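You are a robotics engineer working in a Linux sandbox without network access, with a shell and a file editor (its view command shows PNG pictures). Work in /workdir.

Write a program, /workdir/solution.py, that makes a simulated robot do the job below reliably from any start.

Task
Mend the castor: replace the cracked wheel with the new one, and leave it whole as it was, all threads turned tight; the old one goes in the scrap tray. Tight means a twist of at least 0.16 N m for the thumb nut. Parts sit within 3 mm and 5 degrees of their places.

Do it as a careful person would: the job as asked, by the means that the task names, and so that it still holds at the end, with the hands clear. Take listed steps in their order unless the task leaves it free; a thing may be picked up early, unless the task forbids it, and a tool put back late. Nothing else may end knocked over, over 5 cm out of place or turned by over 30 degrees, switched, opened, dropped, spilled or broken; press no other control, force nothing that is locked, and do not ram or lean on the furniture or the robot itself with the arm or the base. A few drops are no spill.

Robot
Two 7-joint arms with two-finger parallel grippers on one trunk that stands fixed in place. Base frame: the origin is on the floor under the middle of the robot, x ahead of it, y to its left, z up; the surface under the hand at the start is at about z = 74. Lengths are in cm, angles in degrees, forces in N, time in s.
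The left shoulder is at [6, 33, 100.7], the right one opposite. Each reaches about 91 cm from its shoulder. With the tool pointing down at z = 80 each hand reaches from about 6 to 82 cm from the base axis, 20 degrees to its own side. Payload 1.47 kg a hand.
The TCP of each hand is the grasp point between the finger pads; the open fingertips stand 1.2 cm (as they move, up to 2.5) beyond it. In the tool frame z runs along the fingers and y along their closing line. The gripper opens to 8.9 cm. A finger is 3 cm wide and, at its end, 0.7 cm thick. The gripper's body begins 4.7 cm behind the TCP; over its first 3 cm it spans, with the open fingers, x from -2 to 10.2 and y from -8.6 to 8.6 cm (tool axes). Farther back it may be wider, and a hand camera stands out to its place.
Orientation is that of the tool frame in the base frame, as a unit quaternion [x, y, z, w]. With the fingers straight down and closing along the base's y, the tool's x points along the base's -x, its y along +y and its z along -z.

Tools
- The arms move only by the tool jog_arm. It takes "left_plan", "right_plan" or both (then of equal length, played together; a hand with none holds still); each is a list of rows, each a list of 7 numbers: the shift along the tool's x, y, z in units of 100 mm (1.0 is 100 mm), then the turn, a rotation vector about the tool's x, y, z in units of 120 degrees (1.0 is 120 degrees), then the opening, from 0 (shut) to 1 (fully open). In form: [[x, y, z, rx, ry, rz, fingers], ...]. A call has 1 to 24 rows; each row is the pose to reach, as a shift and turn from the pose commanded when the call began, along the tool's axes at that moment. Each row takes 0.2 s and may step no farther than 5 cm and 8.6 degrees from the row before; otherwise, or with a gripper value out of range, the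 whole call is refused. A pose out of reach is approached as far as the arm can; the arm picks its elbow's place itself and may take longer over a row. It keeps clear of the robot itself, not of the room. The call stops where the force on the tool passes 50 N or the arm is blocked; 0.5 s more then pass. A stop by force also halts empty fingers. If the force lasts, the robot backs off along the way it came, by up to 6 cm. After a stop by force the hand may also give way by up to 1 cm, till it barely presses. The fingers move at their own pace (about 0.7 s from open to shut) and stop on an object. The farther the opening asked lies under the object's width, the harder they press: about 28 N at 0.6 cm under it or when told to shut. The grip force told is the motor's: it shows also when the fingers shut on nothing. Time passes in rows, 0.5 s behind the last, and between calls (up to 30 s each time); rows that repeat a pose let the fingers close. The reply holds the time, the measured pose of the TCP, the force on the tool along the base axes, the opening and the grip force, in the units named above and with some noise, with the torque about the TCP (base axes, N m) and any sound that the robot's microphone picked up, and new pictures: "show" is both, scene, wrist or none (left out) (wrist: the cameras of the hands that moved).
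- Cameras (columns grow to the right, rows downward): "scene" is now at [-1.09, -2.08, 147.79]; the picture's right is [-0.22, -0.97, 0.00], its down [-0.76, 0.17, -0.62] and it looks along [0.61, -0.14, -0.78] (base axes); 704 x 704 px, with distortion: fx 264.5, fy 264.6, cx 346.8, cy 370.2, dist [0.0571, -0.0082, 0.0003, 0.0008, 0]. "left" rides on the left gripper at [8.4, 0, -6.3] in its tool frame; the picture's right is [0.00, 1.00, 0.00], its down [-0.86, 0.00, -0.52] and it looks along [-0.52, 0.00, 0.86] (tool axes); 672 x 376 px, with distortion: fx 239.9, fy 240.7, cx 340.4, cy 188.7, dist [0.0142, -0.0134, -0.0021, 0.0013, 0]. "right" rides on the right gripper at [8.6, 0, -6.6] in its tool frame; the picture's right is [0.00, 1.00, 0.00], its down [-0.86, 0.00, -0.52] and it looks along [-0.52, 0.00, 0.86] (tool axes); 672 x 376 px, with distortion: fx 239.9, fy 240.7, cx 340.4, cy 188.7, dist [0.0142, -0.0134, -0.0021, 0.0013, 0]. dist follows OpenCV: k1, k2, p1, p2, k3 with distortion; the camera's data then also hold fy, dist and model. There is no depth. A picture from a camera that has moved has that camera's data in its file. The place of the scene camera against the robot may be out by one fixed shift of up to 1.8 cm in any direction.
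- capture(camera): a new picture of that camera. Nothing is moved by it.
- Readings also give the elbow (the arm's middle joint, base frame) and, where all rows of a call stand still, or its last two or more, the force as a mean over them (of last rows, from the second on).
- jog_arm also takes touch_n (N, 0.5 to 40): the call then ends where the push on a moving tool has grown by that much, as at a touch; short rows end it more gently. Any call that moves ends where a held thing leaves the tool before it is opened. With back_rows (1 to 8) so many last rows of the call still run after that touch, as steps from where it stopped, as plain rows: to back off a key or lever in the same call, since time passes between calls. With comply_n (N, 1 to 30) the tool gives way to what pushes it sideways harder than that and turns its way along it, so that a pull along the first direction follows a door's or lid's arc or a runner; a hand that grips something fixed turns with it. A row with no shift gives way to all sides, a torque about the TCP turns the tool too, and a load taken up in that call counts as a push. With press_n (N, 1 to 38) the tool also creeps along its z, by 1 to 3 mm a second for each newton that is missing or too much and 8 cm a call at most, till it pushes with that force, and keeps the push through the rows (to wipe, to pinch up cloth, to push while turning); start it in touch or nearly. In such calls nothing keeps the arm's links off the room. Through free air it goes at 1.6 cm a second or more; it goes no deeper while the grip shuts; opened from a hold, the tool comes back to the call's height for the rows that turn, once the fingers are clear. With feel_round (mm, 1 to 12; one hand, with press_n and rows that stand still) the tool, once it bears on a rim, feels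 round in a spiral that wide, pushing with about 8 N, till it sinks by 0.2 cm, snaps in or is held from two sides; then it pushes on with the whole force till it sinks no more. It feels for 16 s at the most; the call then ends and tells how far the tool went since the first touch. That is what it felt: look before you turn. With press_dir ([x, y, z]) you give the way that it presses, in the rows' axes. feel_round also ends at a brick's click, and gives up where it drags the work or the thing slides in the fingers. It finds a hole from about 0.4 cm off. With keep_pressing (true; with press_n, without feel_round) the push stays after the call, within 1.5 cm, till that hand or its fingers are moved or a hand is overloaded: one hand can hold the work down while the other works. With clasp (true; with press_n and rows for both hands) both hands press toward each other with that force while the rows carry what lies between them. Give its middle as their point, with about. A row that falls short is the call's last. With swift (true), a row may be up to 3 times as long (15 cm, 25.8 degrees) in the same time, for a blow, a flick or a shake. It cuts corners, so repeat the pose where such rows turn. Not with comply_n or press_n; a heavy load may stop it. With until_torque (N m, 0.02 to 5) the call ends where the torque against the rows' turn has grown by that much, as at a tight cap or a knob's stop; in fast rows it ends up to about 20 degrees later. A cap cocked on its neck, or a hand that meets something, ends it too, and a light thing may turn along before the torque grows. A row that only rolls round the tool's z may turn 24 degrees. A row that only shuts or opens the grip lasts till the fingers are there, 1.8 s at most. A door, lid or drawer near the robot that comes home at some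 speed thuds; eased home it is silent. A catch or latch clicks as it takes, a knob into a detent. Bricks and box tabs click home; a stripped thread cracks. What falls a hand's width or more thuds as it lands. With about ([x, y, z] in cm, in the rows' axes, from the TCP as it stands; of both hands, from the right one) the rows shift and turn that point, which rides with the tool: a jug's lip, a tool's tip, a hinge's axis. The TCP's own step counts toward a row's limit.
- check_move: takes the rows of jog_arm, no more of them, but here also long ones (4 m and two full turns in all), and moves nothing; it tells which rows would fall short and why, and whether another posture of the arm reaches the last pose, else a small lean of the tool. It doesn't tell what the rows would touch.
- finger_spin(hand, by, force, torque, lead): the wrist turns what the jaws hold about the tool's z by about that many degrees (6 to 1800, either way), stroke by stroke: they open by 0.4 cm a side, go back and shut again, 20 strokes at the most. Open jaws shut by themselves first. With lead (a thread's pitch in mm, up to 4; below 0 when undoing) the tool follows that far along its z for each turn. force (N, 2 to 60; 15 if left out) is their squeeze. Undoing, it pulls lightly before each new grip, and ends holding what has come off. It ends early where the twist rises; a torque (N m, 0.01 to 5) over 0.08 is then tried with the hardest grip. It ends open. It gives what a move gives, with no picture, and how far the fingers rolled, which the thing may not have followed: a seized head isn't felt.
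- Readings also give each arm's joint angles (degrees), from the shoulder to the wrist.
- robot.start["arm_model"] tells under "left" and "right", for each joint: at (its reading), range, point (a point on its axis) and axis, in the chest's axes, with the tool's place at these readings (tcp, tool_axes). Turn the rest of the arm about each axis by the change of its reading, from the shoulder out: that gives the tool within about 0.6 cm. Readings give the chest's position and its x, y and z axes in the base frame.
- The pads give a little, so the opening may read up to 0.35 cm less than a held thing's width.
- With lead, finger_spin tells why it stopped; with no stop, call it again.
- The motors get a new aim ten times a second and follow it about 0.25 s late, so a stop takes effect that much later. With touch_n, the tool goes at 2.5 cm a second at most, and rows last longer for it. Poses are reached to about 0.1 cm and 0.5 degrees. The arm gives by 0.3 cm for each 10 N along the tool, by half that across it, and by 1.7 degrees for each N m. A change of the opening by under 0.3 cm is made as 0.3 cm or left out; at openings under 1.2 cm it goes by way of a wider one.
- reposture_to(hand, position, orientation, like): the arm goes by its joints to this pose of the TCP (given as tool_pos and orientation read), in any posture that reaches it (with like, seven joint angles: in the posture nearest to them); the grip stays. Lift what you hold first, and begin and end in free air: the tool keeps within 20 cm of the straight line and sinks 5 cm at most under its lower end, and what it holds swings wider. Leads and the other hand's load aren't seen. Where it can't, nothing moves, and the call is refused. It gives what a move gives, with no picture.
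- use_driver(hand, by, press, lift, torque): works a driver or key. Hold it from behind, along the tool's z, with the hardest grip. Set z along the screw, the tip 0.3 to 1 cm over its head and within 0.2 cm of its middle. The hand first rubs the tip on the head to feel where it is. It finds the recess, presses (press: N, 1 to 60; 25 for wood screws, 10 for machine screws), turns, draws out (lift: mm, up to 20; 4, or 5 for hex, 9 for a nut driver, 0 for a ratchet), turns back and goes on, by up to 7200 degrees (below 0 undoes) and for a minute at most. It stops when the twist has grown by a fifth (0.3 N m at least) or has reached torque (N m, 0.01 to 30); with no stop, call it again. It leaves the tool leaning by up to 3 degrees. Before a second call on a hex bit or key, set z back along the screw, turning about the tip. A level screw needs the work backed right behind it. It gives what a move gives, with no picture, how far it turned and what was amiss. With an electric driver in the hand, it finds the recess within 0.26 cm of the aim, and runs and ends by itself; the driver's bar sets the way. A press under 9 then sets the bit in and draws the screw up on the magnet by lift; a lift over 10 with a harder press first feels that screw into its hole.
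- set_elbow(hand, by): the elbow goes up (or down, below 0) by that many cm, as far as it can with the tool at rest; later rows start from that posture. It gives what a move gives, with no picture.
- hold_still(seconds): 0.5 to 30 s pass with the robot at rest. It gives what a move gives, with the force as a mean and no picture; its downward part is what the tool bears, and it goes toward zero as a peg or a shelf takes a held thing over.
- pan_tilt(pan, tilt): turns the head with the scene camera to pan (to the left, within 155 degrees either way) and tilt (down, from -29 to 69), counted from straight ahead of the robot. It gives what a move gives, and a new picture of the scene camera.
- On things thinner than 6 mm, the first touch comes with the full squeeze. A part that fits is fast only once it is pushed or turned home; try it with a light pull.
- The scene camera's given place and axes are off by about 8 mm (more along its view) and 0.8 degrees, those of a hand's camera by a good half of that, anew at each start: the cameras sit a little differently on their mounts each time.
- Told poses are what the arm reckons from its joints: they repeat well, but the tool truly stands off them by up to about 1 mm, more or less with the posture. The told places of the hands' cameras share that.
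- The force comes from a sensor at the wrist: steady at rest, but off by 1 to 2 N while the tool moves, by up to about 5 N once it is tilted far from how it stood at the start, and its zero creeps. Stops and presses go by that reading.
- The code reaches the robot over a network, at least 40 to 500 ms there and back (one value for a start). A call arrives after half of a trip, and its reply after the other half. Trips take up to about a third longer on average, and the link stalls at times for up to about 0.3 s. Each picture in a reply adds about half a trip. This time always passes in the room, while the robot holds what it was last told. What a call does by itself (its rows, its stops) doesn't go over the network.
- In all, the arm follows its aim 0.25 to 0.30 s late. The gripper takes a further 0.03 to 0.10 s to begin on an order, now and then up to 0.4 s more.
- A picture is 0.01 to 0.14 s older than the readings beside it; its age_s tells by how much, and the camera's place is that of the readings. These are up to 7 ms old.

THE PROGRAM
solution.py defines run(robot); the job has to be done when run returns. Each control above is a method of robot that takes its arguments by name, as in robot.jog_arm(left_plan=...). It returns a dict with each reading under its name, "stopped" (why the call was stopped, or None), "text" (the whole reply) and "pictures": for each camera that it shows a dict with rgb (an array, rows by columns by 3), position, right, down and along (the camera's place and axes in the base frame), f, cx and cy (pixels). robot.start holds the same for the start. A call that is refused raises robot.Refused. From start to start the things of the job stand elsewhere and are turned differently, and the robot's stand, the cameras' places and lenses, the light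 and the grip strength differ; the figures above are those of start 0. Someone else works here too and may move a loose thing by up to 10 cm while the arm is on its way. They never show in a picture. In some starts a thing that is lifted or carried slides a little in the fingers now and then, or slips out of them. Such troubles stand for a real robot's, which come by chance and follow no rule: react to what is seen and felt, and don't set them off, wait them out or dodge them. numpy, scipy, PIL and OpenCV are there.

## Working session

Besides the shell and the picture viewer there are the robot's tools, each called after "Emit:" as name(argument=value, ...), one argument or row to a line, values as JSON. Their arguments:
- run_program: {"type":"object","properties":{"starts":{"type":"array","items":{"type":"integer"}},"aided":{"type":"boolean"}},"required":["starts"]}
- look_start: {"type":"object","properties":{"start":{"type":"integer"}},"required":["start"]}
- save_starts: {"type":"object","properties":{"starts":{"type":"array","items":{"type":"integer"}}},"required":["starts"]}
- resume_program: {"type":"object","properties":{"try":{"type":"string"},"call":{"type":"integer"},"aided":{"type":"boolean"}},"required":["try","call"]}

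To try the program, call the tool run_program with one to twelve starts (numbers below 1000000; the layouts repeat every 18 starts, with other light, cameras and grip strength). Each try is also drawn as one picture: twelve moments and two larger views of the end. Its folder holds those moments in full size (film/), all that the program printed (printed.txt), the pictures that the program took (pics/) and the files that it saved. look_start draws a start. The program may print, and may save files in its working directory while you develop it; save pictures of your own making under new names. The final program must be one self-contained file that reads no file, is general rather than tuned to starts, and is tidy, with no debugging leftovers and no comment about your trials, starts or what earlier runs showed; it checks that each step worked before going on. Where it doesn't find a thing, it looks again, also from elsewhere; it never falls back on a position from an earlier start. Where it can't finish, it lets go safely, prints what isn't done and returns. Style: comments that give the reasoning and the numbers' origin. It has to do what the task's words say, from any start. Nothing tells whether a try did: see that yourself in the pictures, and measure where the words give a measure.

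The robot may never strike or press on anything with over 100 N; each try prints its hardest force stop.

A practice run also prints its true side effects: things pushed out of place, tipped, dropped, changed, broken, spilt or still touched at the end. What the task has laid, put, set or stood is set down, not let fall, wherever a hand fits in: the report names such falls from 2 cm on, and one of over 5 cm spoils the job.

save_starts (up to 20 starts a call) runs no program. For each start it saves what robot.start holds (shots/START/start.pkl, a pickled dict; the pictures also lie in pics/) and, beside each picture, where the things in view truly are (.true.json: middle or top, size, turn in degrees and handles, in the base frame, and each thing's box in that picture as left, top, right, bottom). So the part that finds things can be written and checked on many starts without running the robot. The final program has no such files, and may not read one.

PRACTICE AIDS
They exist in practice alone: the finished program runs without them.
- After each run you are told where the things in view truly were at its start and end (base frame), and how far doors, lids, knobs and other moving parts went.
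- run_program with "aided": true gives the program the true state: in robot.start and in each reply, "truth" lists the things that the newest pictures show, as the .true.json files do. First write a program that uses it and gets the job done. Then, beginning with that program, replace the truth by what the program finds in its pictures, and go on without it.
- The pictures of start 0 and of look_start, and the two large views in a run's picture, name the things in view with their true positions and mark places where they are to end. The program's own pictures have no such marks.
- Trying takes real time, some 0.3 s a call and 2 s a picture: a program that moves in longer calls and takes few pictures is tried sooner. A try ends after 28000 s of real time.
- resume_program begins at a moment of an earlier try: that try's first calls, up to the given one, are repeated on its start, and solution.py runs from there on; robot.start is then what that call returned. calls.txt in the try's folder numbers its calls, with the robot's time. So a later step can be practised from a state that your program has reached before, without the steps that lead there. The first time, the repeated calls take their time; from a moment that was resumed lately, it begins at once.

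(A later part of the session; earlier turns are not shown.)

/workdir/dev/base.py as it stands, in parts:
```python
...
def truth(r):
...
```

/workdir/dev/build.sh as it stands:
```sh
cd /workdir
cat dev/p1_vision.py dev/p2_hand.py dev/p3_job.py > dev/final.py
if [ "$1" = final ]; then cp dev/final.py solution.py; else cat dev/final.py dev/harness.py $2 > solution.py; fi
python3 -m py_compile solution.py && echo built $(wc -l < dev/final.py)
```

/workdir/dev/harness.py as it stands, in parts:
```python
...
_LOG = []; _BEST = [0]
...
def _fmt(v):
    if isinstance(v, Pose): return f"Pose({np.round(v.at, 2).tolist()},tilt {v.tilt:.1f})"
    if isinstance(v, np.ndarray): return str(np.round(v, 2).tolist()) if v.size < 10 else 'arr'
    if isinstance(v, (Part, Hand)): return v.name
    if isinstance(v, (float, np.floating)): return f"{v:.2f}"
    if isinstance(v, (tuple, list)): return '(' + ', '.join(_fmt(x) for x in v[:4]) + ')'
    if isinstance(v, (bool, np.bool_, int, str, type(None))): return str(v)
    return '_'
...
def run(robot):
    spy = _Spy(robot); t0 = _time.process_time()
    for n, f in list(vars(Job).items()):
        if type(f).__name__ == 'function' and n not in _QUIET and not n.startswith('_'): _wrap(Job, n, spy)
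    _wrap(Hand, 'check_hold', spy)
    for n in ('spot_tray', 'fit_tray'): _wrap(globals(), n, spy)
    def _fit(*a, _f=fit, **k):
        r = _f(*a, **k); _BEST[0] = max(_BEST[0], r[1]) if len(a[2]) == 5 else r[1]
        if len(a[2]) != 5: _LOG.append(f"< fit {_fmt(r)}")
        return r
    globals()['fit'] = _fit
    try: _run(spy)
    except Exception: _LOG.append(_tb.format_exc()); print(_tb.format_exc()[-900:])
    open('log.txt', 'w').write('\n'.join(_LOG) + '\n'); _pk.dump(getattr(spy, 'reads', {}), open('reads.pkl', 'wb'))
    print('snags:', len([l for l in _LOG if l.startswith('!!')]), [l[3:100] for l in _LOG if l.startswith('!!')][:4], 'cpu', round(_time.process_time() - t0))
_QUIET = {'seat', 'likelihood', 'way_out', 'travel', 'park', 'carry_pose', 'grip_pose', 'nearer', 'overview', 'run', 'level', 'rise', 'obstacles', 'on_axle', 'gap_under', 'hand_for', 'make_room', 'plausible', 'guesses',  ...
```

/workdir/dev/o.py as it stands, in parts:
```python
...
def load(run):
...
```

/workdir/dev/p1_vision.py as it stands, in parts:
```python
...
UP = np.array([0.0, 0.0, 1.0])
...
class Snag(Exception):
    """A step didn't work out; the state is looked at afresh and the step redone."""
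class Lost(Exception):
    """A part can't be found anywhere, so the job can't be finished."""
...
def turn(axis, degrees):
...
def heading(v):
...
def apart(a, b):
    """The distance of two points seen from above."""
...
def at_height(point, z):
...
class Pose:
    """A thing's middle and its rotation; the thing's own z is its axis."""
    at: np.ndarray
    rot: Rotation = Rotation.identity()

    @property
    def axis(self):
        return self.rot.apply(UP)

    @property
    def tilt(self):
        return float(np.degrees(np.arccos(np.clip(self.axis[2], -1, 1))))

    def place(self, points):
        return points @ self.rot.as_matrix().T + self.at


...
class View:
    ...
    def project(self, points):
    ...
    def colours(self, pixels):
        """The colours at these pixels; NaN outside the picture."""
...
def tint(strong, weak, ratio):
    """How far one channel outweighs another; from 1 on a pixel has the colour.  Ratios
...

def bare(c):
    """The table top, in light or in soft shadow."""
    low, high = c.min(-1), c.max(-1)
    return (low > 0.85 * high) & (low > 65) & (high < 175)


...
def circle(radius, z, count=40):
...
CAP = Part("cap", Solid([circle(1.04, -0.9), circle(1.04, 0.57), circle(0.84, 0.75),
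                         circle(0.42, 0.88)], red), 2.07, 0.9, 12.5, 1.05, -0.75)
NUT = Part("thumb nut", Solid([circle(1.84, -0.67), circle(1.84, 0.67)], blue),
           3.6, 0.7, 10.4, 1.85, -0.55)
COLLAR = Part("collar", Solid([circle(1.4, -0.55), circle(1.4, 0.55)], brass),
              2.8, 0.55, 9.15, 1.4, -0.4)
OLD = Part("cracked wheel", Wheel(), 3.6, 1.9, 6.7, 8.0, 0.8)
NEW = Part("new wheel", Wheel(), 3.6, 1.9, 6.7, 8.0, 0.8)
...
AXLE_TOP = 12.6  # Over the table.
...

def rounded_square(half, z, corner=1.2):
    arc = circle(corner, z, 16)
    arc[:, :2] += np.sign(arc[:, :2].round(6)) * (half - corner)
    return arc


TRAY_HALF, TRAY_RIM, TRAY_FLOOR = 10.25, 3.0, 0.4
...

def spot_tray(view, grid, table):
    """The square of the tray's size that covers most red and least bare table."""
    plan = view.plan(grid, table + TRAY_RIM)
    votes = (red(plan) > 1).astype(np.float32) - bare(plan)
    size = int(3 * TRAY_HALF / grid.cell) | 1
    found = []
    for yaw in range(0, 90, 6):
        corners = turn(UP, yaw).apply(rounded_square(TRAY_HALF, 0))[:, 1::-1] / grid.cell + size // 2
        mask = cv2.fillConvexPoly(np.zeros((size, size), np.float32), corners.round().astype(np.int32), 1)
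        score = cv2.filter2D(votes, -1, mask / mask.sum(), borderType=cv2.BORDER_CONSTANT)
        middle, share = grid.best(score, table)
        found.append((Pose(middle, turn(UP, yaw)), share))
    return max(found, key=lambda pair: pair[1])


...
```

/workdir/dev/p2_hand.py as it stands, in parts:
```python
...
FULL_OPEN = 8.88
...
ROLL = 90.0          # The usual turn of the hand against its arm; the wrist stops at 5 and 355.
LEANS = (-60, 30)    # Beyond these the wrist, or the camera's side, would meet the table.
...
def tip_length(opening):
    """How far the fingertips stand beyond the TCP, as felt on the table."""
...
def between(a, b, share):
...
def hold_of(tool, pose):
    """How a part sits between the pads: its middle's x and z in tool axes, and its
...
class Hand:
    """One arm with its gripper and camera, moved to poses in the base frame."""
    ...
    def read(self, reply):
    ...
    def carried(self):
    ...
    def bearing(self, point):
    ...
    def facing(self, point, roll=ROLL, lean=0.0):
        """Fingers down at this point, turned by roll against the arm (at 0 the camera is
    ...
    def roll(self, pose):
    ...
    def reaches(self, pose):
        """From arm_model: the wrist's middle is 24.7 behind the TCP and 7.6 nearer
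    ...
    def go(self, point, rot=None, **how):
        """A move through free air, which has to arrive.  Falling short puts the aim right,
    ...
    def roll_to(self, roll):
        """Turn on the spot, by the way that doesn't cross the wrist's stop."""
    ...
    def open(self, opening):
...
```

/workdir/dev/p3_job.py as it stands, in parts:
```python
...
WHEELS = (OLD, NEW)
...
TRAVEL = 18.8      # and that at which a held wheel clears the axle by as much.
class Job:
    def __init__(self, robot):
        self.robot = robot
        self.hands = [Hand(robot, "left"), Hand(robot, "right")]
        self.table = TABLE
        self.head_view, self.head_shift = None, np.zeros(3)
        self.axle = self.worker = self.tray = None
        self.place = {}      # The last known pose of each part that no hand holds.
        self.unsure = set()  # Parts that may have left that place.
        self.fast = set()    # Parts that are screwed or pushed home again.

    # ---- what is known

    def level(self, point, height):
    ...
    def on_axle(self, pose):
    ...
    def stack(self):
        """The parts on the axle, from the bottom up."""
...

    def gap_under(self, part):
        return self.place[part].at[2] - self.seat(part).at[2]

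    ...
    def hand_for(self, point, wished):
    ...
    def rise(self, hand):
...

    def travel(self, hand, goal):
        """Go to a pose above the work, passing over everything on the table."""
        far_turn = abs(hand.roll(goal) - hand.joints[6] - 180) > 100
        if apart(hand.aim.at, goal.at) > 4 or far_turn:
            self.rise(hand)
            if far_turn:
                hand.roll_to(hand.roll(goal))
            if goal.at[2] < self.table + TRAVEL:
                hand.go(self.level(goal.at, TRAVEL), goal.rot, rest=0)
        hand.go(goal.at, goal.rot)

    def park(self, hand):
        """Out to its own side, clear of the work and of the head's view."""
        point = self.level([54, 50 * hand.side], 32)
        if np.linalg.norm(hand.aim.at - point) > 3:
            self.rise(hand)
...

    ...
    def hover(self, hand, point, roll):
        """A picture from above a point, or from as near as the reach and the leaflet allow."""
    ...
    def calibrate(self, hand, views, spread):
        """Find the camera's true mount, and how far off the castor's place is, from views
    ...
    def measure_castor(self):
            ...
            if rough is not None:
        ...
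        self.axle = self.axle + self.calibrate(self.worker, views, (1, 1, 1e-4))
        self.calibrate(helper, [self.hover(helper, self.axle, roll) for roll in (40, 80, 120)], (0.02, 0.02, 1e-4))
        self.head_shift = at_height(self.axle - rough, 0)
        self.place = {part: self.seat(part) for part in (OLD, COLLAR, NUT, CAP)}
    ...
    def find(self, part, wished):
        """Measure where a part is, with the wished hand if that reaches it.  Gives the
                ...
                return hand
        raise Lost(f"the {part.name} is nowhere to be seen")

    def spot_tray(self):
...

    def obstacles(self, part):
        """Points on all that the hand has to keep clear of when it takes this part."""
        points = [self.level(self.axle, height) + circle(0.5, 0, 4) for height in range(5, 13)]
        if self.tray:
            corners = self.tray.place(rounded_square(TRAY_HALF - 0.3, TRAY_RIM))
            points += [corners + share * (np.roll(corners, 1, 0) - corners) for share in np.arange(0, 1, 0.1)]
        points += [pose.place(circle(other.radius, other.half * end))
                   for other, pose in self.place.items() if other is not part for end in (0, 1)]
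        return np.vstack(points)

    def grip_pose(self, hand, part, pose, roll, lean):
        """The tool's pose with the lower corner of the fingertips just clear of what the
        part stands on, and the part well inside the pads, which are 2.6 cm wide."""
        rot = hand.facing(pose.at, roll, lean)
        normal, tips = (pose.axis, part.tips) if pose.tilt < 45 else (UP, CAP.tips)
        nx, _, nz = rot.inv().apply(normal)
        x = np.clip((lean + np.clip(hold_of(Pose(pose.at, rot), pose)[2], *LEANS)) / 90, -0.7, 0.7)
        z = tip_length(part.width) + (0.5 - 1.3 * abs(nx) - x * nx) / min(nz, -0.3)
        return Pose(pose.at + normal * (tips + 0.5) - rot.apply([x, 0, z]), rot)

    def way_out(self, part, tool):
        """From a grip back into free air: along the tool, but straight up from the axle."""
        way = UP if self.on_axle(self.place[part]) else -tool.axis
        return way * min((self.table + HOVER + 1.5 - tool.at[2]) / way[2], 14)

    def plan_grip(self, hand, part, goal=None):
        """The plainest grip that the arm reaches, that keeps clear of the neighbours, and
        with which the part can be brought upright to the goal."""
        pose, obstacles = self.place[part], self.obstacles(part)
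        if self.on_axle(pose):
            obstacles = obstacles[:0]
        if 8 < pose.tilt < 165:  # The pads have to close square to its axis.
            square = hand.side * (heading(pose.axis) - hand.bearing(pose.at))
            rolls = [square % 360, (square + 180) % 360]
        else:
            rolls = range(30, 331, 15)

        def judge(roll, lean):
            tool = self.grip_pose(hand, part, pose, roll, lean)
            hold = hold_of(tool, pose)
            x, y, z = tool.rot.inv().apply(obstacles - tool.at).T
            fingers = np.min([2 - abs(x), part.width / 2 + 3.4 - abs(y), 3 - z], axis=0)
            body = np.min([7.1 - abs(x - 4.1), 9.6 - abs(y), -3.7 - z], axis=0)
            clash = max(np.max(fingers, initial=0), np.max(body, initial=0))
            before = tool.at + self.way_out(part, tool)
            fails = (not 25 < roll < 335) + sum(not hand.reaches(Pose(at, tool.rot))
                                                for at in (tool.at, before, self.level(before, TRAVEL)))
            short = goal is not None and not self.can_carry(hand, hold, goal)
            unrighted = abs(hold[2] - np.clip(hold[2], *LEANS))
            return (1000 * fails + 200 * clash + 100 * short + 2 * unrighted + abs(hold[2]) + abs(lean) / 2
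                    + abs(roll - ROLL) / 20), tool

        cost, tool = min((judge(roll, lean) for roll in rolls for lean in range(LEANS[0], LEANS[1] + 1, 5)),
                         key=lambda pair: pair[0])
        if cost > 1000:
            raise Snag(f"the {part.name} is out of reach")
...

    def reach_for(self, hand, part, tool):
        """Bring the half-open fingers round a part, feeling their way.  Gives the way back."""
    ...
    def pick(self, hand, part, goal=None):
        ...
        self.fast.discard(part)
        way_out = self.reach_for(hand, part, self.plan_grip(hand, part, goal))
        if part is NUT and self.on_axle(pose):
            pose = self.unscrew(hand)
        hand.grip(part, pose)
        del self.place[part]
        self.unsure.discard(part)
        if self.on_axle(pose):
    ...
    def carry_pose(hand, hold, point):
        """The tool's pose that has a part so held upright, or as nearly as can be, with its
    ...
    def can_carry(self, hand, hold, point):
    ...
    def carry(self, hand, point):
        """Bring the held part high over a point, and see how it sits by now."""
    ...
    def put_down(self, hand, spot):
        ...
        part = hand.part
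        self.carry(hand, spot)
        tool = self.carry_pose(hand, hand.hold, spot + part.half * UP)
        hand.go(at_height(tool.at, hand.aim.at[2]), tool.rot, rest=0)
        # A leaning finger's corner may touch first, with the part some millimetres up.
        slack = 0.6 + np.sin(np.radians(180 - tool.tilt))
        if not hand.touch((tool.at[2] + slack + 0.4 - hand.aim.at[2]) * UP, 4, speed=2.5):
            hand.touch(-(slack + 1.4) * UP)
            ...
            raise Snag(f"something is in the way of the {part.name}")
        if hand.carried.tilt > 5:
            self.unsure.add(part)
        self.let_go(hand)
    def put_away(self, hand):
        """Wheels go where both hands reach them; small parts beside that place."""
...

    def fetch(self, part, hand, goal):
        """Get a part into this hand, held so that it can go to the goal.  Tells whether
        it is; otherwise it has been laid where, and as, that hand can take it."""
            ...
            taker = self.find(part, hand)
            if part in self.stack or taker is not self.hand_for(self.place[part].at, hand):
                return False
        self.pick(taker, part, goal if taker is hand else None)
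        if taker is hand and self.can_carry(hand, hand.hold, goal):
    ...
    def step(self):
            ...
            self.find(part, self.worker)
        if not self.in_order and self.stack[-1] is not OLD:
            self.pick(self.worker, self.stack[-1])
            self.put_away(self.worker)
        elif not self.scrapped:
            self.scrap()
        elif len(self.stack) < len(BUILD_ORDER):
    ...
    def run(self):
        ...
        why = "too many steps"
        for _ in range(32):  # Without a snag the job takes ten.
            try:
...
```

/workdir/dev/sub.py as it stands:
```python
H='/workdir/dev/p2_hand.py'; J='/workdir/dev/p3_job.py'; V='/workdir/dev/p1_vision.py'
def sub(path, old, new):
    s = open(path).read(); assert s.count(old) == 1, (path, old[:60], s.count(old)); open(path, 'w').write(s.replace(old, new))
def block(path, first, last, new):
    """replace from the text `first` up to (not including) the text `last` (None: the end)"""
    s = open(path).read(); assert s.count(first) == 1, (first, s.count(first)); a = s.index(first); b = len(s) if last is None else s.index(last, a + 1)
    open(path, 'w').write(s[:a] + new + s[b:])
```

View /tmp/v.png

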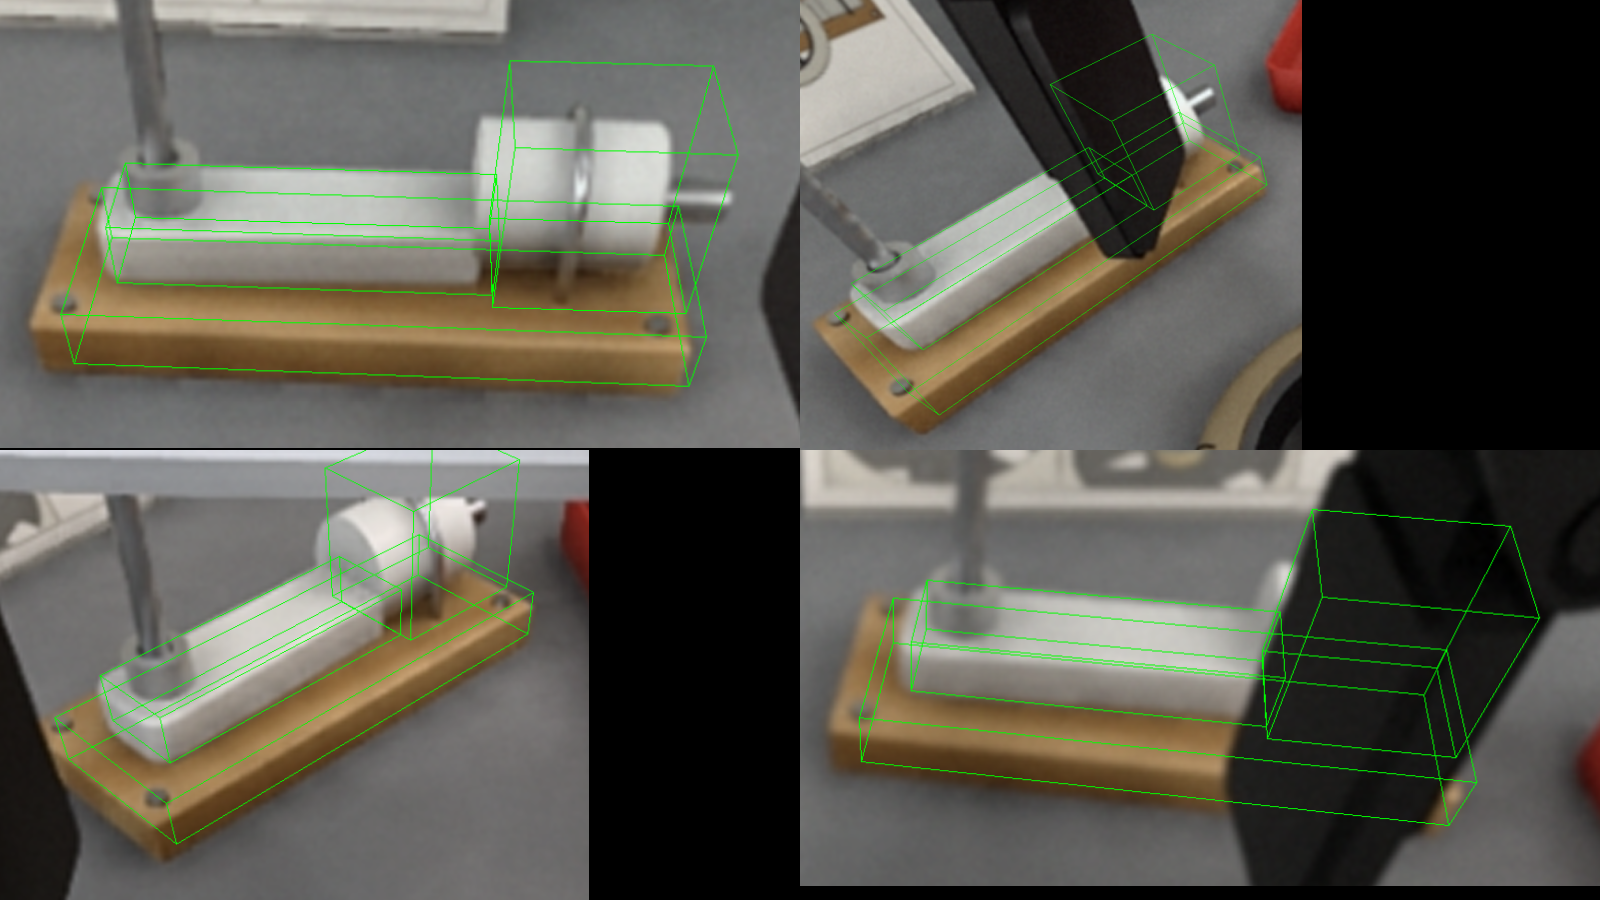

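```bash
cd /workdir; python3 - <<'EOF'
exec(open('/workdir/dev/sub.py').read())
sub(V, '''def bare(c):
''', '''def wood(c):
    return np.minimum(tint(c[..., 0], c[..., 2], 2.0), tint(c[..., 1], c[..., 2], 1.4))


def bare(c):
''')
sub(V, '''def rounded_square(half, z, corner=1.2):
''', '''def slab(half, first, last, z):
    """Points all over a level rectangle."""
    return np.array(list(product(np.linspace(first, last, 16), np.linspace(-half, half, 7), [z])))


# The castor's stand, with x from the axle along the fork: its wooden board, and all tops.
BOARD = slab(3.8, -3.8, 16.7, 1.8)
STAND = np.vstack([BOARD, slab(1.8, -1.8, 10, 3.6), slab(2.2, 10, 15.2, 6.3),
                   *(circle(0.5, z, 4) for z in np.linspace(4.6, AXLE_TOP, 9))])


def rounded_square(half, z, corner=1.2):
''')
sub(V, '''def spot_tray(view, grid, table):
''', '''def spot_stand(views, foot):
    """The stand's turn about the axle's foot that puts most of its board on wood."""
    return max((Pose(foot, turn(UP, yaw)) for yaw in range(0, 360, 3)), key=lambda pose: sum(
        np.count_nonzero(wood(view.colours(view.project(pose.place(BOARD)))) > 1) for view in views))


def spot_tray(view, grid, table):
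''')
sub(J, '''        self.axle = self.worker = self.tray = None
''', '''        self.axle = self.stand = self.worker = self.tray = None
''')
sub(J, '''        self.fast = set()    # Parts that are screwed or pushed home again.
''', '''        self.fast = set()    # Parts that are screwed or pushed home again.
        self.tried = {}      # For each part, the tool's poses that haven't got it.
''')
sub(J, '''    def gap_under(self, part):
''', '''    @property
    def strays(self):
        """Small parts that have fallen where the castor's wheel is, or will be, in the way."""
        return [part for part, pose in self.place.items()
                if part not in WHEELS and not self.on_axle(pose) and apart(pose.at, self.axle) < 10.5]

    def gap_under(self, part):
''')
sub(J, '''        self.calibrate(helper, [self.hover(helper, self.axle, roll) for roll in (40, 80, 120)], (0.02, 0.02, 1e-4))
''', '''        more = [self.hover(helper, self.axle, roll) for roll in (40, 80, 120)]
        self.calibrate(helper, more, (0.02, 0.02, 1e-4))
        self.stand = spot_stand(views + more, self.level(self.axle, 0))
''')
sub(J, '''        raise Lost(f"the {part.name} is nowhere to be seen")
''', '''        if part in WHEELS or not self.stack:
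            raise Lost(f"the {part.name} is nowhere to be seen")
        self.place[part] = Pose(self.level(self.axle, part.half))
        self.unsure.discard(part)
        raise Snag(f"the {part.name} must have fallen through the wheel's spokes")
''')
block(J, '    def obstacles(self, part):', '    def way_out(self', '''    def obstacles(self, part):
        """Points on all that the hand has to keep clear of when it takes this part.
        A grip on the axle is always clear of the castor itself."""
        stacked = part in self.stack
        points = [np.zeros((0, 3)) if stacked else self.stand.place(STAND)]
        if self.tray:
            corners = self.tray.place(rounded_square(TRAY_HALF - 0.3, TRAY_RIM))
            points += [corners + share * (np.roll(corners, 1, 0) - corners) for share in np.arange(0, 1, 0.1)]
        for other, pose in self.place.items():
            if other is not part and not (stacked and other in self.stack):
                radii = (other.radius, 5.6, 1.8) if other in WHEELS else (other.radius,)  # Tyre, rim, hub.
                points += [pose.place(circle(radius, z)) for radius in radii for z in (0, other.half)]
        return np.vstack(points)

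    @staticmethod
    def clash(tool, part, obstacles):
        """How deep the deepest obstacle lies inside the hand, with some room to spare."""
        x, y, z = tool.rot.inv().apply(obstacles - tool.at).T
        fingers = np.min([1.7 - abs(x), part.width / 2 + 2.2 - z.clip(max=0) * 0.8 - abs(y),
                          tip_length(part.width) + 0.1 - z], axis=0)
        body = np.min([6.8 - abs(x - 4.1), 9.3 - abs(y), -4 - z], axis=0)
        wrist = np.minimum(5 - np.hypot(x, y), -7 - z)
        return np.max([fingers, body, wrist], initial=0)

    def grip_pose(self, hand, part, roll, lean, aside):
        """The tool's pose with the lower corner of the fingertips just clear of what the
        part stands on, and the part well inside the pads, which are 2.6 cm wide."""
        pose = self.place[part]
        rot = hand.facing(pose.at, roll, lean)
        normal, tips = (pose.axis, part.tips) if pose.tilt < 45 else (UP, CAP.tips)
        nx, _, nz = rot.inv().apply(normal)
        swing = np.clip(hold_of(Pose(pose.at, rot), pose)[2], *LEANS)
        x = np.clip((lean + swing) / 90 + aside, -0.7, 0.7)
        z = tip_length(part.width) + (0.5 - 1.3 * abs(nx) - x * nx) / min(nz, -0.3)
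        return Pose(pose.at + normal * (tips + 0.5) - rot.apply([x, 0, z]), rot)

''')
block(J, '    def plan_grip(self, hand, part, goal=None):', '    def reach_for(self', '''    def plan_grip(self, hand, part, goal=None):
        """The plainest grip that the arm reaches, that keeps clear of the neighbours, that
        hasn't failed yet, and with which the part can be brought upright to the goal."""
        pose, obstacles = self.place[part], self.obstacles(part)
        if 8 < pose.tilt < 165:  # The pads have to close square to its axis.
            square = hand.side * (heading(pose.axis) - hand.bearing(pose.at))
            rolls = [square % 360, (square + 180) % 360]
        else:
            rolls = range(30, 331, 15)
        leans = [0] if part in self.stack else range(LEANS[0], LEANS[1] + 1, 5)

        def judge(roll, lean, aside):
            tool = self.grip_pose(hand, part, roll, lean, aside)
            hold, before = hold_of(tool, pose), tool.at + self.way_out(part, tool)
            fails = (not 25 < roll < 335) + sum(not hand.reaches(Pose(at, tool.rot))
                                                for at in (tool.at, before, self.level(before, TRAVEL)))
            again = sum(apart(tool.at, old.at) < 2 and (tool.rot.inv() * old.rot).magnitude() < 0.4
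                        for old in self.tried.get(part, []))
            short = goal is not None and not self.can_carry(hand, hold, goal)
            unrighted = abs(hold[2] - np.clip(hold[2], *LEANS))
            return (1000 * fails + 200 * self.clash(tool, part, obstacles) + 100 * short + 60 * again
                    + 2 * unrighted + abs(hold[2]) + abs(lean) / 2 + 10 * abs(aside) + abs(roll - ROLL) / 20), tool

        cost, tool = min((judge(*grip) for grip in product(rolls, leans, (0, -0.6, 0.6))),
                         key=lambda pair: pair[0])
        if cost > 1000:
            raise Snag(f"the {part.name} is out of reach")
        return tool

''')
sub(J, '''        way_out = self.reach_for(hand, part, self.plan_grip(hand, part, goal))
''', '''        tool = self.plan_grip(hand, part, goal)
        self.tried.setdefault(part, []).append(tool)
        way_out = self.reach_for(hand, part, tool)
''')
sub(J, '''        del self.place[part]
''', '''        del self.place[part], self.tried[part]
''')
sub(J, '''        self.carry(hand, spot)
        tool = self.carry_pose(hand, hand.hold, spot + part.half * UP)
''', '''        seen = self.carry(hand, spot)
        tool = self.carry_pose(hand, hand.hold, spot + part.half * UP)
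''')
sub(J, '''        # A leaning finger's corner may touch first, with the part some millimetres up.
        slack = 0.6 + np.sin(np.radians(180 - tool.tilt))
''', '''        # A leaning finger's corner may touch first, and an unseen part may have slid.
        slack = 0.6 + np.sin(np.radians(180 - tool.tilt)) + (not seen)
''')
sub(J, '''        if hand.carried.tilt > 5:
''', '''        if hand.carried.tilt > 5 or not seen:
''')
sub(J, '''            if part in self.stack or taker is not self.hand_for(self.place[part].at, hand):
                return False
''', '''            if (part in self.stack + self.strays or (part is OLD and self.scrapped)
                    or taker is not self.hand_for(self.place[part].at, hand)):
                return False
''')
sub(J, '''        if not self.in_order and self.stack[-1] is not OLD:
            self.pick(self.worker, self.stack[-1])
            self.put_away(self.worker)
        elif not self.scrapped:
''', '''        stack, strays = self.stack, self.strays
        # A stray on top of the wheel is taken from there; else the wheel has to come off.
        loose = [part for part in strays if not stack or (
            self.place[part].at[2] > self.table + NEW.seat and len(self.tried.get(part, [])) < 3)]
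        if loose:
            self.set_aside(loose[0])
        elif (strays or not self.in_order) and stack[-1] is not OLD:
            self.set_aside(stack[-1])
        elif not self.scrapped:
''')
sub(J, '''    def fetch(self, part, hand, goal):
''', '''    def set_aside(self, part):
        hand = self.worker if part in self.stack else self.find(part, self.worker)
        self.pick(hand, part)
        self.put_away(hand)

    def fetch(self, part, hand, goal):
''')
block(J, '    def travel(self, hand, goal):', '    def park(self', '''    def travel(self, hand, goal):
        """Go to a pose above the work, passing over everything on the table.  A long turn
        is begun on the way and ended there, so that it goes the right way round."""
        wound = hand.joints[6] + 180
        angle = hand.roll(goal) - wound
        if apart(hand.aim.at, goal.at) > 4 or abs(angle) > 100:
            self.rise(hand)
            over = at_height(goal.at, max(goal.at[2], self.table + TRAVEL))
            if abs(angle) > 100:
                hand.go(over, hand.facing(over, wound + 70 * np.sign(angle)), rest=0)
                hand.roll_to(hand.roll(goal))
            hand.go(over, goal.rot, rest=0)
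        hand.go(goal.at, goal.rot)

''')
sub('/workdir/dev/harness.py', "_QUIET = {'seat',", "_QUIET = {'seat', 'clash',")
sub('/workdir/dev/harness.py', "for n in ('spot_tray', 'fit_tray'):", "for n in ('spot_tray', 'fit_tray', 'spot_stand'):")
sub('/workdir/dev/harness.py', "tilt {v.tilt:.1f})", "tilt {v.tilt:.1f} yaw {heading(v.rot.apply([1, 0, 0])):.0f})")
EOF
cat > /tmp/a.py <<'EOF'
exec(open('/workdir/dev/o.py').read())
for run in sorted(glob.glob('runs/017*')):
    V=load(run); vs=[v for n,v in V.items() if v.hand in('left','right')][:7]
    ax=vs[0].truth['axle cap']['centre']
    print(run, round(heading(spot_stand(vs,at_height(ax,74)).rot.apply([1,0,0]))), end='; ')
EOF
python3 /tmp/a.py
```

```text
runs/017_start10 -96; runs/017_start11 -93; runs/017_start12 -84; runs/017_start15 -93; runs/017_start17 -90; runs/017_start2 -84; runs/017_start4 -81; runs/017_start5 -87; runs/017_start6 -84; runs/017_start7 -84; runs/017_start8 -93; runs/017_start9 -90; 
```

```bash
cd /workdir; python3 - <<'EOF'
exec(open('/workdir/dev/sub.py').read())
block(V, 'def spot_stand(views, foot):', 'def spot_tray(', '''def spot_stand(views, foot):
    """The stand's turn about the axle's foot that puts the rim of its board on most wood
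    and least bare table."""
    rim = BOARD[abs(BOARD[:, 1]) > 2.5] * [1, 0.9, 1]

    def votes(pose):
        colours = np.vstack([view.colours(view.project(pose.place(rim))) for view in views])
        return np.sum(wood(colours) > 1) - np.sum(bare(colours))

    return max((Pose(foot, turn(UP, yaw)) for yaw in range(0, 360, 2)), key=votes)


''')
EOF
python3 /tmp/a.py
```

```text
runs/017_start10 -90; runs/017_start11 -88; runs/017_start12 -86; runs/017_start15 -88; runs/017_start17 -86; runs/017_start2 -88; runs/017_start4 -90; runs/017_start5 -86; runs/017_start6 -88; runs/017_start7 -88; runs/017_start8 -90; runs/017_start9 -88; 
```

```bash
cd /workdir; cat > dev/x_drop.py <<'EOF'

# fault injection: let parts go above the castor
_DROPS = []; _JOB = []
_init = Job.__init__
def _new_init(self, robot):
    _init(self, robot); _JOB.append(self)
    rng = np.random.default_rng(int(robot.start['pictures']['scene']['rgb'][100:110, 100:110].sum()))
    kinds = [(CAP, 1), (NUT, 1), (COLLAR, 1), (CAP, -1), (NUT, -1), (COLLAR, -1), (OLD, 1), (NEW, -1)]
    for i in rng.permutation(len(kinds))[:3]:
        _DROPS.append((*kinds[i], rng.uniform(0, 11)))
    print('drops', [(p.name, d, round(r, 1)) for p, d, r in _DROPS])
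Job.__init__ = _new_init
_jog = Hand.jog
def _drop_jog(self, poses, **how):
    job = _JOB[0] if _JOB else None
    if self.part and job and not how and self.aim.at[2] > job.table + 17:
        for d in _DROPS:
            part, way, rad = d
            if part is not self.part: continue
            r = [apart(p.at, job.axle) for p in [self.aim, *poses]]
            ks = [k for k in range(len(poses)) if (r[k] - rad) * way <= 0 < (r[k + 1] - rad) * way]
            if not ks: continue
            _DROPS.remove(d); k = ks[0]
            first, back = self.aim, self.aim.rot.inv()
            seq = [first, *poses]; cut = between(seq[k], seq[k + 1], (rad - r[k]) / (r[k + 1] - r[k]))
            ps = list(poses[:k]) + [cut] + [between(cut, seq[k + 1], 0.5)] * 4
            rows = [[*back.apply(p.at - first.at) / 10, *(back * p.rot).as_rotvec(degrees=True) / 120, 0.0 if i <= k else (part.width + 0.8) / FULL_OPEN] for i, p in enumerate(ps)]
            self.read(self.robot.jog_arm(**{self.name + '_plan': np.array(rows).tolist()})); self.aim = self.pose
            _LOG.append(f'DROP {part.name} {way} {rad:.1f}')
            return _jog(self, [self.aim] * 3)
    return _jog(self, poses, **how)
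Hand.jog = _drop_jog
EOF
sed -i 's/for _ in range(32):  # Without/for _ in range(36):  # Without/' dev/p3_job.py; sh dev/build.sh dev dev/x_drop.py
```

```text
built 1310
```

Emit:
run_program(
  starts=[20,21,22,23,24,25,26,27],
  aided=true,
)

```text
start 20: the program ran to its end; ended at 1234 s after 482 calls; force stops 0; side effects: none; picture: runs/018_start20/film.png
truly, at the start (base frame, cm): new wheel middle [62.3, 24.0, 75.9], turned -29.0 degrees; thumb nut middle [61.0, -10.0, 84.4], turned -90.0 degrees; axle cap middle [61.0, -10.0, 86.5], turned -90.0 degrees; cracked wheel middle [61.0, -10.0, 80.7], turned -90.0 degrees; scrap tray top [50.3, -43.8, 74.4], turned -85.0 degrees; scrap tray middle [50.3, -43.8, 75.5], turned -85.0 degrees
truly, at the end (base frame, cm): axle spacer middle [61.0, -10.0, 78.2], turned -52.0 degrees; new wheel middle [61.0, -10.0, 80.7], turned -117.0 degrees; thumb nut middle [61.0, -10.0, 84.4], turned 10.0 degrees; axle cap middle [61.0, -10.0, 86.5], turned -90.0 degrees; cracked wheel middle [50.3, -43.8, 76.3], turned -127.0 degrees; scrap tray top [50.3, -43.8, 74.4], turned -85.0 degrees; scrap tray middle [50.3, -43.8, 75.5], turned -85.0 degrees
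drops [('new wheel', -1, 7.6), ('collar', 1, 3.8), ('thumb nut', 1, 4.7)]
Done: the castor is mended and the cracked wheel is in the tray.
snags: 6 ['66 t=318.3 SNAG in put_down: the thumb nut has left the fingers', '111 t=404.6 SNAG in put_down: the collar has left the fingers', '171 t=519.5 SNAG in pick: the collar has left the fingers', '229 t=633.7 SNAG in thread_on: the new wheel has left the fingers'] cpu 32

start 21: the program ran to its end; ended at 2927 s after 604 calls; force stops 0; side effects: none; picture: runs/018_start21/film.png
truly, at the start (base frame, cm): new wheel middle [60.1, 16.4, 75.9], turned -167.0 degrees; brass collar middle [61.0, -5.0, 83.1], turned -90.0 degrees; thumb nut middle [61.0, -5.0, 84.4], turned -90.0 degrees; axle cap middle [61.0, -5.0, 86.5], turned -90.0 degrees; cracked wheel middle [61.0, -5.0, 80.7], turned -90.0 degrees; scrap tray top [47.9, -34.2, 74.4], turned -115.0 degrees; scrap tray middle [47.9, -34.2, 75.5], turned -115.0 degrees
truly, at the end (base frame, cm): axle spacer middle [61.0, -5.0, 78.2], turned -104.0 degrees; new wheel middle [61.0, -5.0, 80.7], turned 123.0 degrees; brass collar middle [60.9, -5.0, 83.1], turned 10.0 degrees; thumb nut middle [61.0, -5.0, 84.4], turned -44.0 degrees; axle cap middle [61.0, -5.0, 86.6], turned -89.0 degrees; cracked wheel middle [48.0, -34.2, 76.3], turned -119.0 degrees; scrap tray top [47.9, -34.2, 74.4], turned -115.0 degrees; scrap tray middle [47.9, -34.2, 75.5], turned -115.0 degrees; lid middle [93.0, -61.0, 89.3], turned -105.0 degrees
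drops [('collar', -1, 0.3), ('thumb nut', -1, 9.4), ('collar', 1, 9.4)]
Done: the castor is mended and the cracked wheel is in the tray.
snags: 7 ['87 t=362.3 SNAG in put_down: the collar has left the fingers', '171 t=521.9 SNAG in pick: the new wheel has left the fingers', '263 t=696.6 SNAG in thread_on: the collar has left the fingers', '417 t=985.1 SNAG in thread_on: the thumb nut has left the fingers'] cpu 40

start 22: the program ran to its end; ended at 1886 s after 514 calls; force stops 0; side effects: none; picture: runs/018_start22/film.png
truly, at the start (base frame, cm): new wheel middle [58.0, 24.0, 75.9], turned 97.0 degrees; brass collar middle [61.0, 0.0, 83.1], turned -90.0 degrees; thumb nut middle [61.0, 0.0, 84.4], turned -90.0 degrees; axle cap middle [61.0, 0.0, 86.5], turned -90.0 degrees; cracked wheel middle [61.0, 0.0, 80.7], turned -90.0 degrees; scrap tray top [58.1, -31.6, 74.4], turned -100.0 degrees
truly, at the end (base frame, cm): new wheel middle [61.0, 0.0, 80.7], turned 67.0 degrees; brass collar middle [61.0, 0.0, 83.1], turned -72.0 degrees; thumb nut middle [61.0, -0.1, 84.4], turned 71.0 degrees; axle cap middle [61.0, 0.0, 86.5], turned -174.0 degrees; cracked wheel middle [58.1, -31.5, 76.3], turned -154.0 degrees; scrap tray top [58.1, -31.6, 74.4], turned -100.0 degrees; scrap tray middle [58.1, -31.6, 75.5], turned -100.0 degrees; lid middle [93.0, -56.0, 89.3], turned -105.0 degrees
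drops [('cap', -1, 4.1), ('new wheel', -1, 3.2), ('thumb nut', 1, 3.3)]
Done: the castor is mended and the cracked wheel is in the tray.
snags: 6 ['66 t=318.5 SNAG in put_down: the thumb nut has left the fingers', '92 t=368.0 SNAG in put_down: the collar has left the fingers', '173 t=531.5 SNAG in pick: the cracked wheel has left the fingers', '244 t=670.4 SNAG in thread_on: the new wheel has left the fingers'] cpu 42

start 23: the program ran to its end; ended at 3248 s after 1122 calls; force stops 0; side effects: none; picture: runs/018_start23/film.png
truly, at the start (base frame, cm): new wheel middle [64.1, 17.9, 75.9], turned -100.0 degrees; brass collar middle [66.0, -5.0, 83.1], turned -90.0 degrees; thumb nut middle [66.0, -5.0, 84.4], turned -90.0 degrees; axle cap middle [66.0, -5.0, 86.5], turned -90.0 degrees; cracked wheel middle [66.0, -5.0, 80.7], turned -90.0 degrees; scrap tray top [52.8, -32.0, 74.4], turned -123.0 degrees; scrap tray middle [52.8, -32.0, 75.5], turned -123.0 degrees
truly, at the end (base frame, cm): 
drops [('thumb nut', 1, 1.3), ('thumb nut', -1, 4.7), ('cap', -1, 2.3)]
Not done (the fingers met something on their way to the cap): the new wheel isn't fitted; the collar isn't fitted; the thumb nut isn't fitted; the cap isn't fitted
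snags: 26 ['65 t=323.9 SNAG in put_down: the thumb nut has left the fingers', '168 t=530.3 SNAG in reach_for: the fingers met something on their way to the new wheel', '272 t=725.1 SNAG in pick: the thumb nut has left the fingers', '303 t=781.4 SNAG in thread_on: the thumb nut has left the fingers'] cpu 83

start 24: the program ran to its end; ended at 1717 s after 761 calls; force stops 0; side effects: none; picture: runs/018_start24/film.png
truly, at the start (base frame, cm): new wheel middle [64.4, 33.8, 75.9], turned -23.0 degrees; brass collar middle [66.0, -5.0, 83.1], turned -90.0 degrees; thumb nut middle [66.0, -5.0, 84.4], turned -90.0 degrees; axle cap middle [66.0, -5.0, 86.5], turned -90.0 degrees; cracked wheel middle [66.0, -5.0, 80.7], turned -90.0 degrees; scrap tray top [63.0, -36.1, 74.4], turned -110.0 degrees; scrap tray middle [63.0, -36.1, 75.5], turned -110.0 degrees
truly, at the end (base frame, cm): new wheel middle [66.0, -5.0, 80.7], turned -80.0 degrees; thumb nut middle [66.0, -5.0, 84.4], turned 161.0 degrees; axle cap middle [66.0, -5.0, 86.6], turned -40.0 degrees; cracked wheel middle [63.0, -36.0, 76.3], turned -126.0 degrees; scrap tray top [63.0, -36.1, 74.4], turned -110.0 degrees; scrap tray middle [63.0, -36.1, 75.5], turned -110.0 degrees
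drops [('collar', 1, 1.3), ('cracked wheel', 1, 10.8), ('thumb nut', -1, 4.3)]
Done: the castor is mended and the cracked wheel is in the tray.
snags: 6 ['88 t=359.9 SNAG in put_down: the collar has left the fingers', '140 t=458.6 SNAG in put_down: the cracked wheel has left the fingers', '311 t=768.3 SNAG in reach_for: the fingers met something on their way to the thumb nut', '332 t=811.6 SNAG in reach_for: the fingers met something on their way to the thumb nut'] cpu 45

start 25: the program ran to its end; ended at 958 s after 479 calls; force stops 0; side effects: none; picture: runs/018_start25/film.png
truly, at the start (base frame, cm): new wheel middle [61.4, 28.8, 75.9], turned 76.0 degrees; brass collar middle [66.0, 10.0, 83.1], turned -90.0 degrees; thumb nut middle [66.0, 10.0, 84.4], turned -90.0 degrees; axle cap middle [66.0, 10.0, 86.5], turned -90.0 degrees; cracked wheel middle [66.0, 10.0, 80.7], turned -90.0 degrees; scrap tray top [61.0, -24.1, 74.4], turned -82.0 degrees
truly, at the end (base frame, cm): new wheel middle [66.0, 10.0, 80.7], turned 69.0 degrees; brass collar middle [41.4, 20.4, 74.5], turned -36.0 degrees; thumb nut middle [46.5, 28.4, 74.7], turned 99.0 degrees; cracked wheel middle [61.0, -24.0, 76.3], turned -143.0 degrees; scrap tray top [61.0, -24.1, 74.4], turned -82.0 degrees; scrap tray middle [61.0, -24.1, 75.5], turned -82.0 degrees
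drops [('cracked wheel', 1, 0.3), ('collar', -1, 3.5), ('cap', -1, 3.0)]
Not done (the left hand didn't get to [ 54.  50. 106.]): the collar isn't fitted; the thumb nut isn't fitted; the cap isn't fitted
snags: 29 ['110 t=392.6 SNAG in put_down: the cracked wheel has left the fingers', '154 t=478.9 SNAG in reach_for: the fingers met something on their way to the cracked wheel', '226 t=601.5 SNAG in pick: the new wheel has left the fingers', '249 t=640.4 SNAG in pick: the new wheel has left the fingers'] cpu 24

start 26: the program ran to its end; ended at 5798 s after 1118 calls; force stops 0; side effects: none; picture: runs/018_start26/film.png
truly, at the start (base frame, cm): new wheel middle [66.7, 27.9, 75.9], turned 61.0 degrees; brass collar middle [61.0, 0.0, 83.1], turned -90.0 degrees; thumb nut middle [61.0, 0.0, 84.4], turned -90.0 degrees; axle cap middle [61.0, 0.0, 86.5], turned -90.0 degrees; cracked wheel middle [61.0, 0.0, 80.7], turned -90.0 degrees; scrap tray top [58.7, -36.0, 74.4], turned -61.0 degrees
truly, at the end (base frame, cm): new wheel middle [61.0, 0.0, 80.7], turned 0.0 degrees; brass collar middle [61.0, 0.0, 83.1], turned -47.0 degrees; thumb nut middle [61.0, 0.0, 84.4], turned 85.0 degrees; axle cap middle [61.0, 0.0, 86.5], turned 158.0 degrees; cracked wheel middle [58.7, -35.9, 76.3], turned -152.0 degrees; scrap tray top [58.7, -36.0, 74.4], turned -61.0 degrees; scrap tray middle [58.7, -36.0, 75.5], turned -61.0 degrees; lid middle [93.0, -56.0, 89.3], turned -105.0 degrees
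drops [('collar', 1, 8.7), ('thumb nut', -1, 2.0), ('cap', -1, 2.3)]
Done: the castor is mended and the cracked wheel is in the tray.
snags: 14 ['89 t=394.6 SNAG in put_down: the collar has left the fingers', '337 t=921.2 SNAG in thread_on: the thumb nut has left the fingers', "539 t=1768.0 SNAG in screw_down: the nut isn't tight down on the collar", "561 t=2213.1 SNAG in screw_down: the nut isn't tight down on the collar"] cpu 69

start 27: the program ran to its end; ended at 834 s after 291 calls; force stops 0; side effects: sw nut is still touched; sw worn was dropped, not set down; picture: runs/018_start27/film.png
truly, at the start (base frame, cm): new wheel middle [61.1, 28.6, 75.9], turned 81.0 degrees; brass collar middle [61.0, 0.0, 83.1], turned -90.0 degrees; thumb nut middle [61.0, 0.0, 84.4], turned -90.0 degrees; axle cap middle [61.0, 0.0, 86.5], turned -90.0 degrees; cracked wheel middle [61.0, 0.0, 80.7], turned -90.0 degrees; scrap tray top [51.9, -28.2, 74.4], turned -112.0 degrees; scrap tray middle [51.9, -28.2, 75.5], turned -112.0 degrees
truly, at the end (base frame, cm): axle spacer middle [61.0, 0.0, 78.2], turned -90.0 degrees; new wheel middle [61.1, 28.6, 75.9], turned 81.0 degrees; brass collar middle [42.3, 5.4, 74.5], turned -96.0 degrees; thumb nut middle [16.3, -16.8, 74.6], turned 23.0 degrees; axle cap middle [44.0, 12.0, 74.9], turned -89.0 degrees; cracked wheel middle [45.4, -3.5, 75.9], turned -99.0 degrees; scrap tray top [51.9, -28.2, 74.4], turned -112.0 degrees; scrap tray middle [51.9, -28.2, 75.5], turned -112.0 degrees; lid middle [93.0, -56.0, 89.3], turned -105.0 degrees
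drops [('thumb nut', -1, 10.4), ('cracked wheel', 1, 8.1), ('thumb nut', 1, 4.8)]
Not done (the thumb nut is nowhere to be seen): the cracked wheel isn't in the tray; the new wheel isn't fitted; the collar isn't fitted; the thumb nut isn't fitted; the cap isn't fitted
snags: 4 ['66 t=334.0 SNAG in put_down: the thumb nut has left the fingers', "151 t=526.4 SNAG in find: the thumb nut must have fallen through the wheel's spokes", '187 t=615.2 SNAG in put_down: the cracked wheel has left the fingers', '286 t=824.6 SNAG in find: the thumb nut is nowhere to be seen'] cpu 7
```

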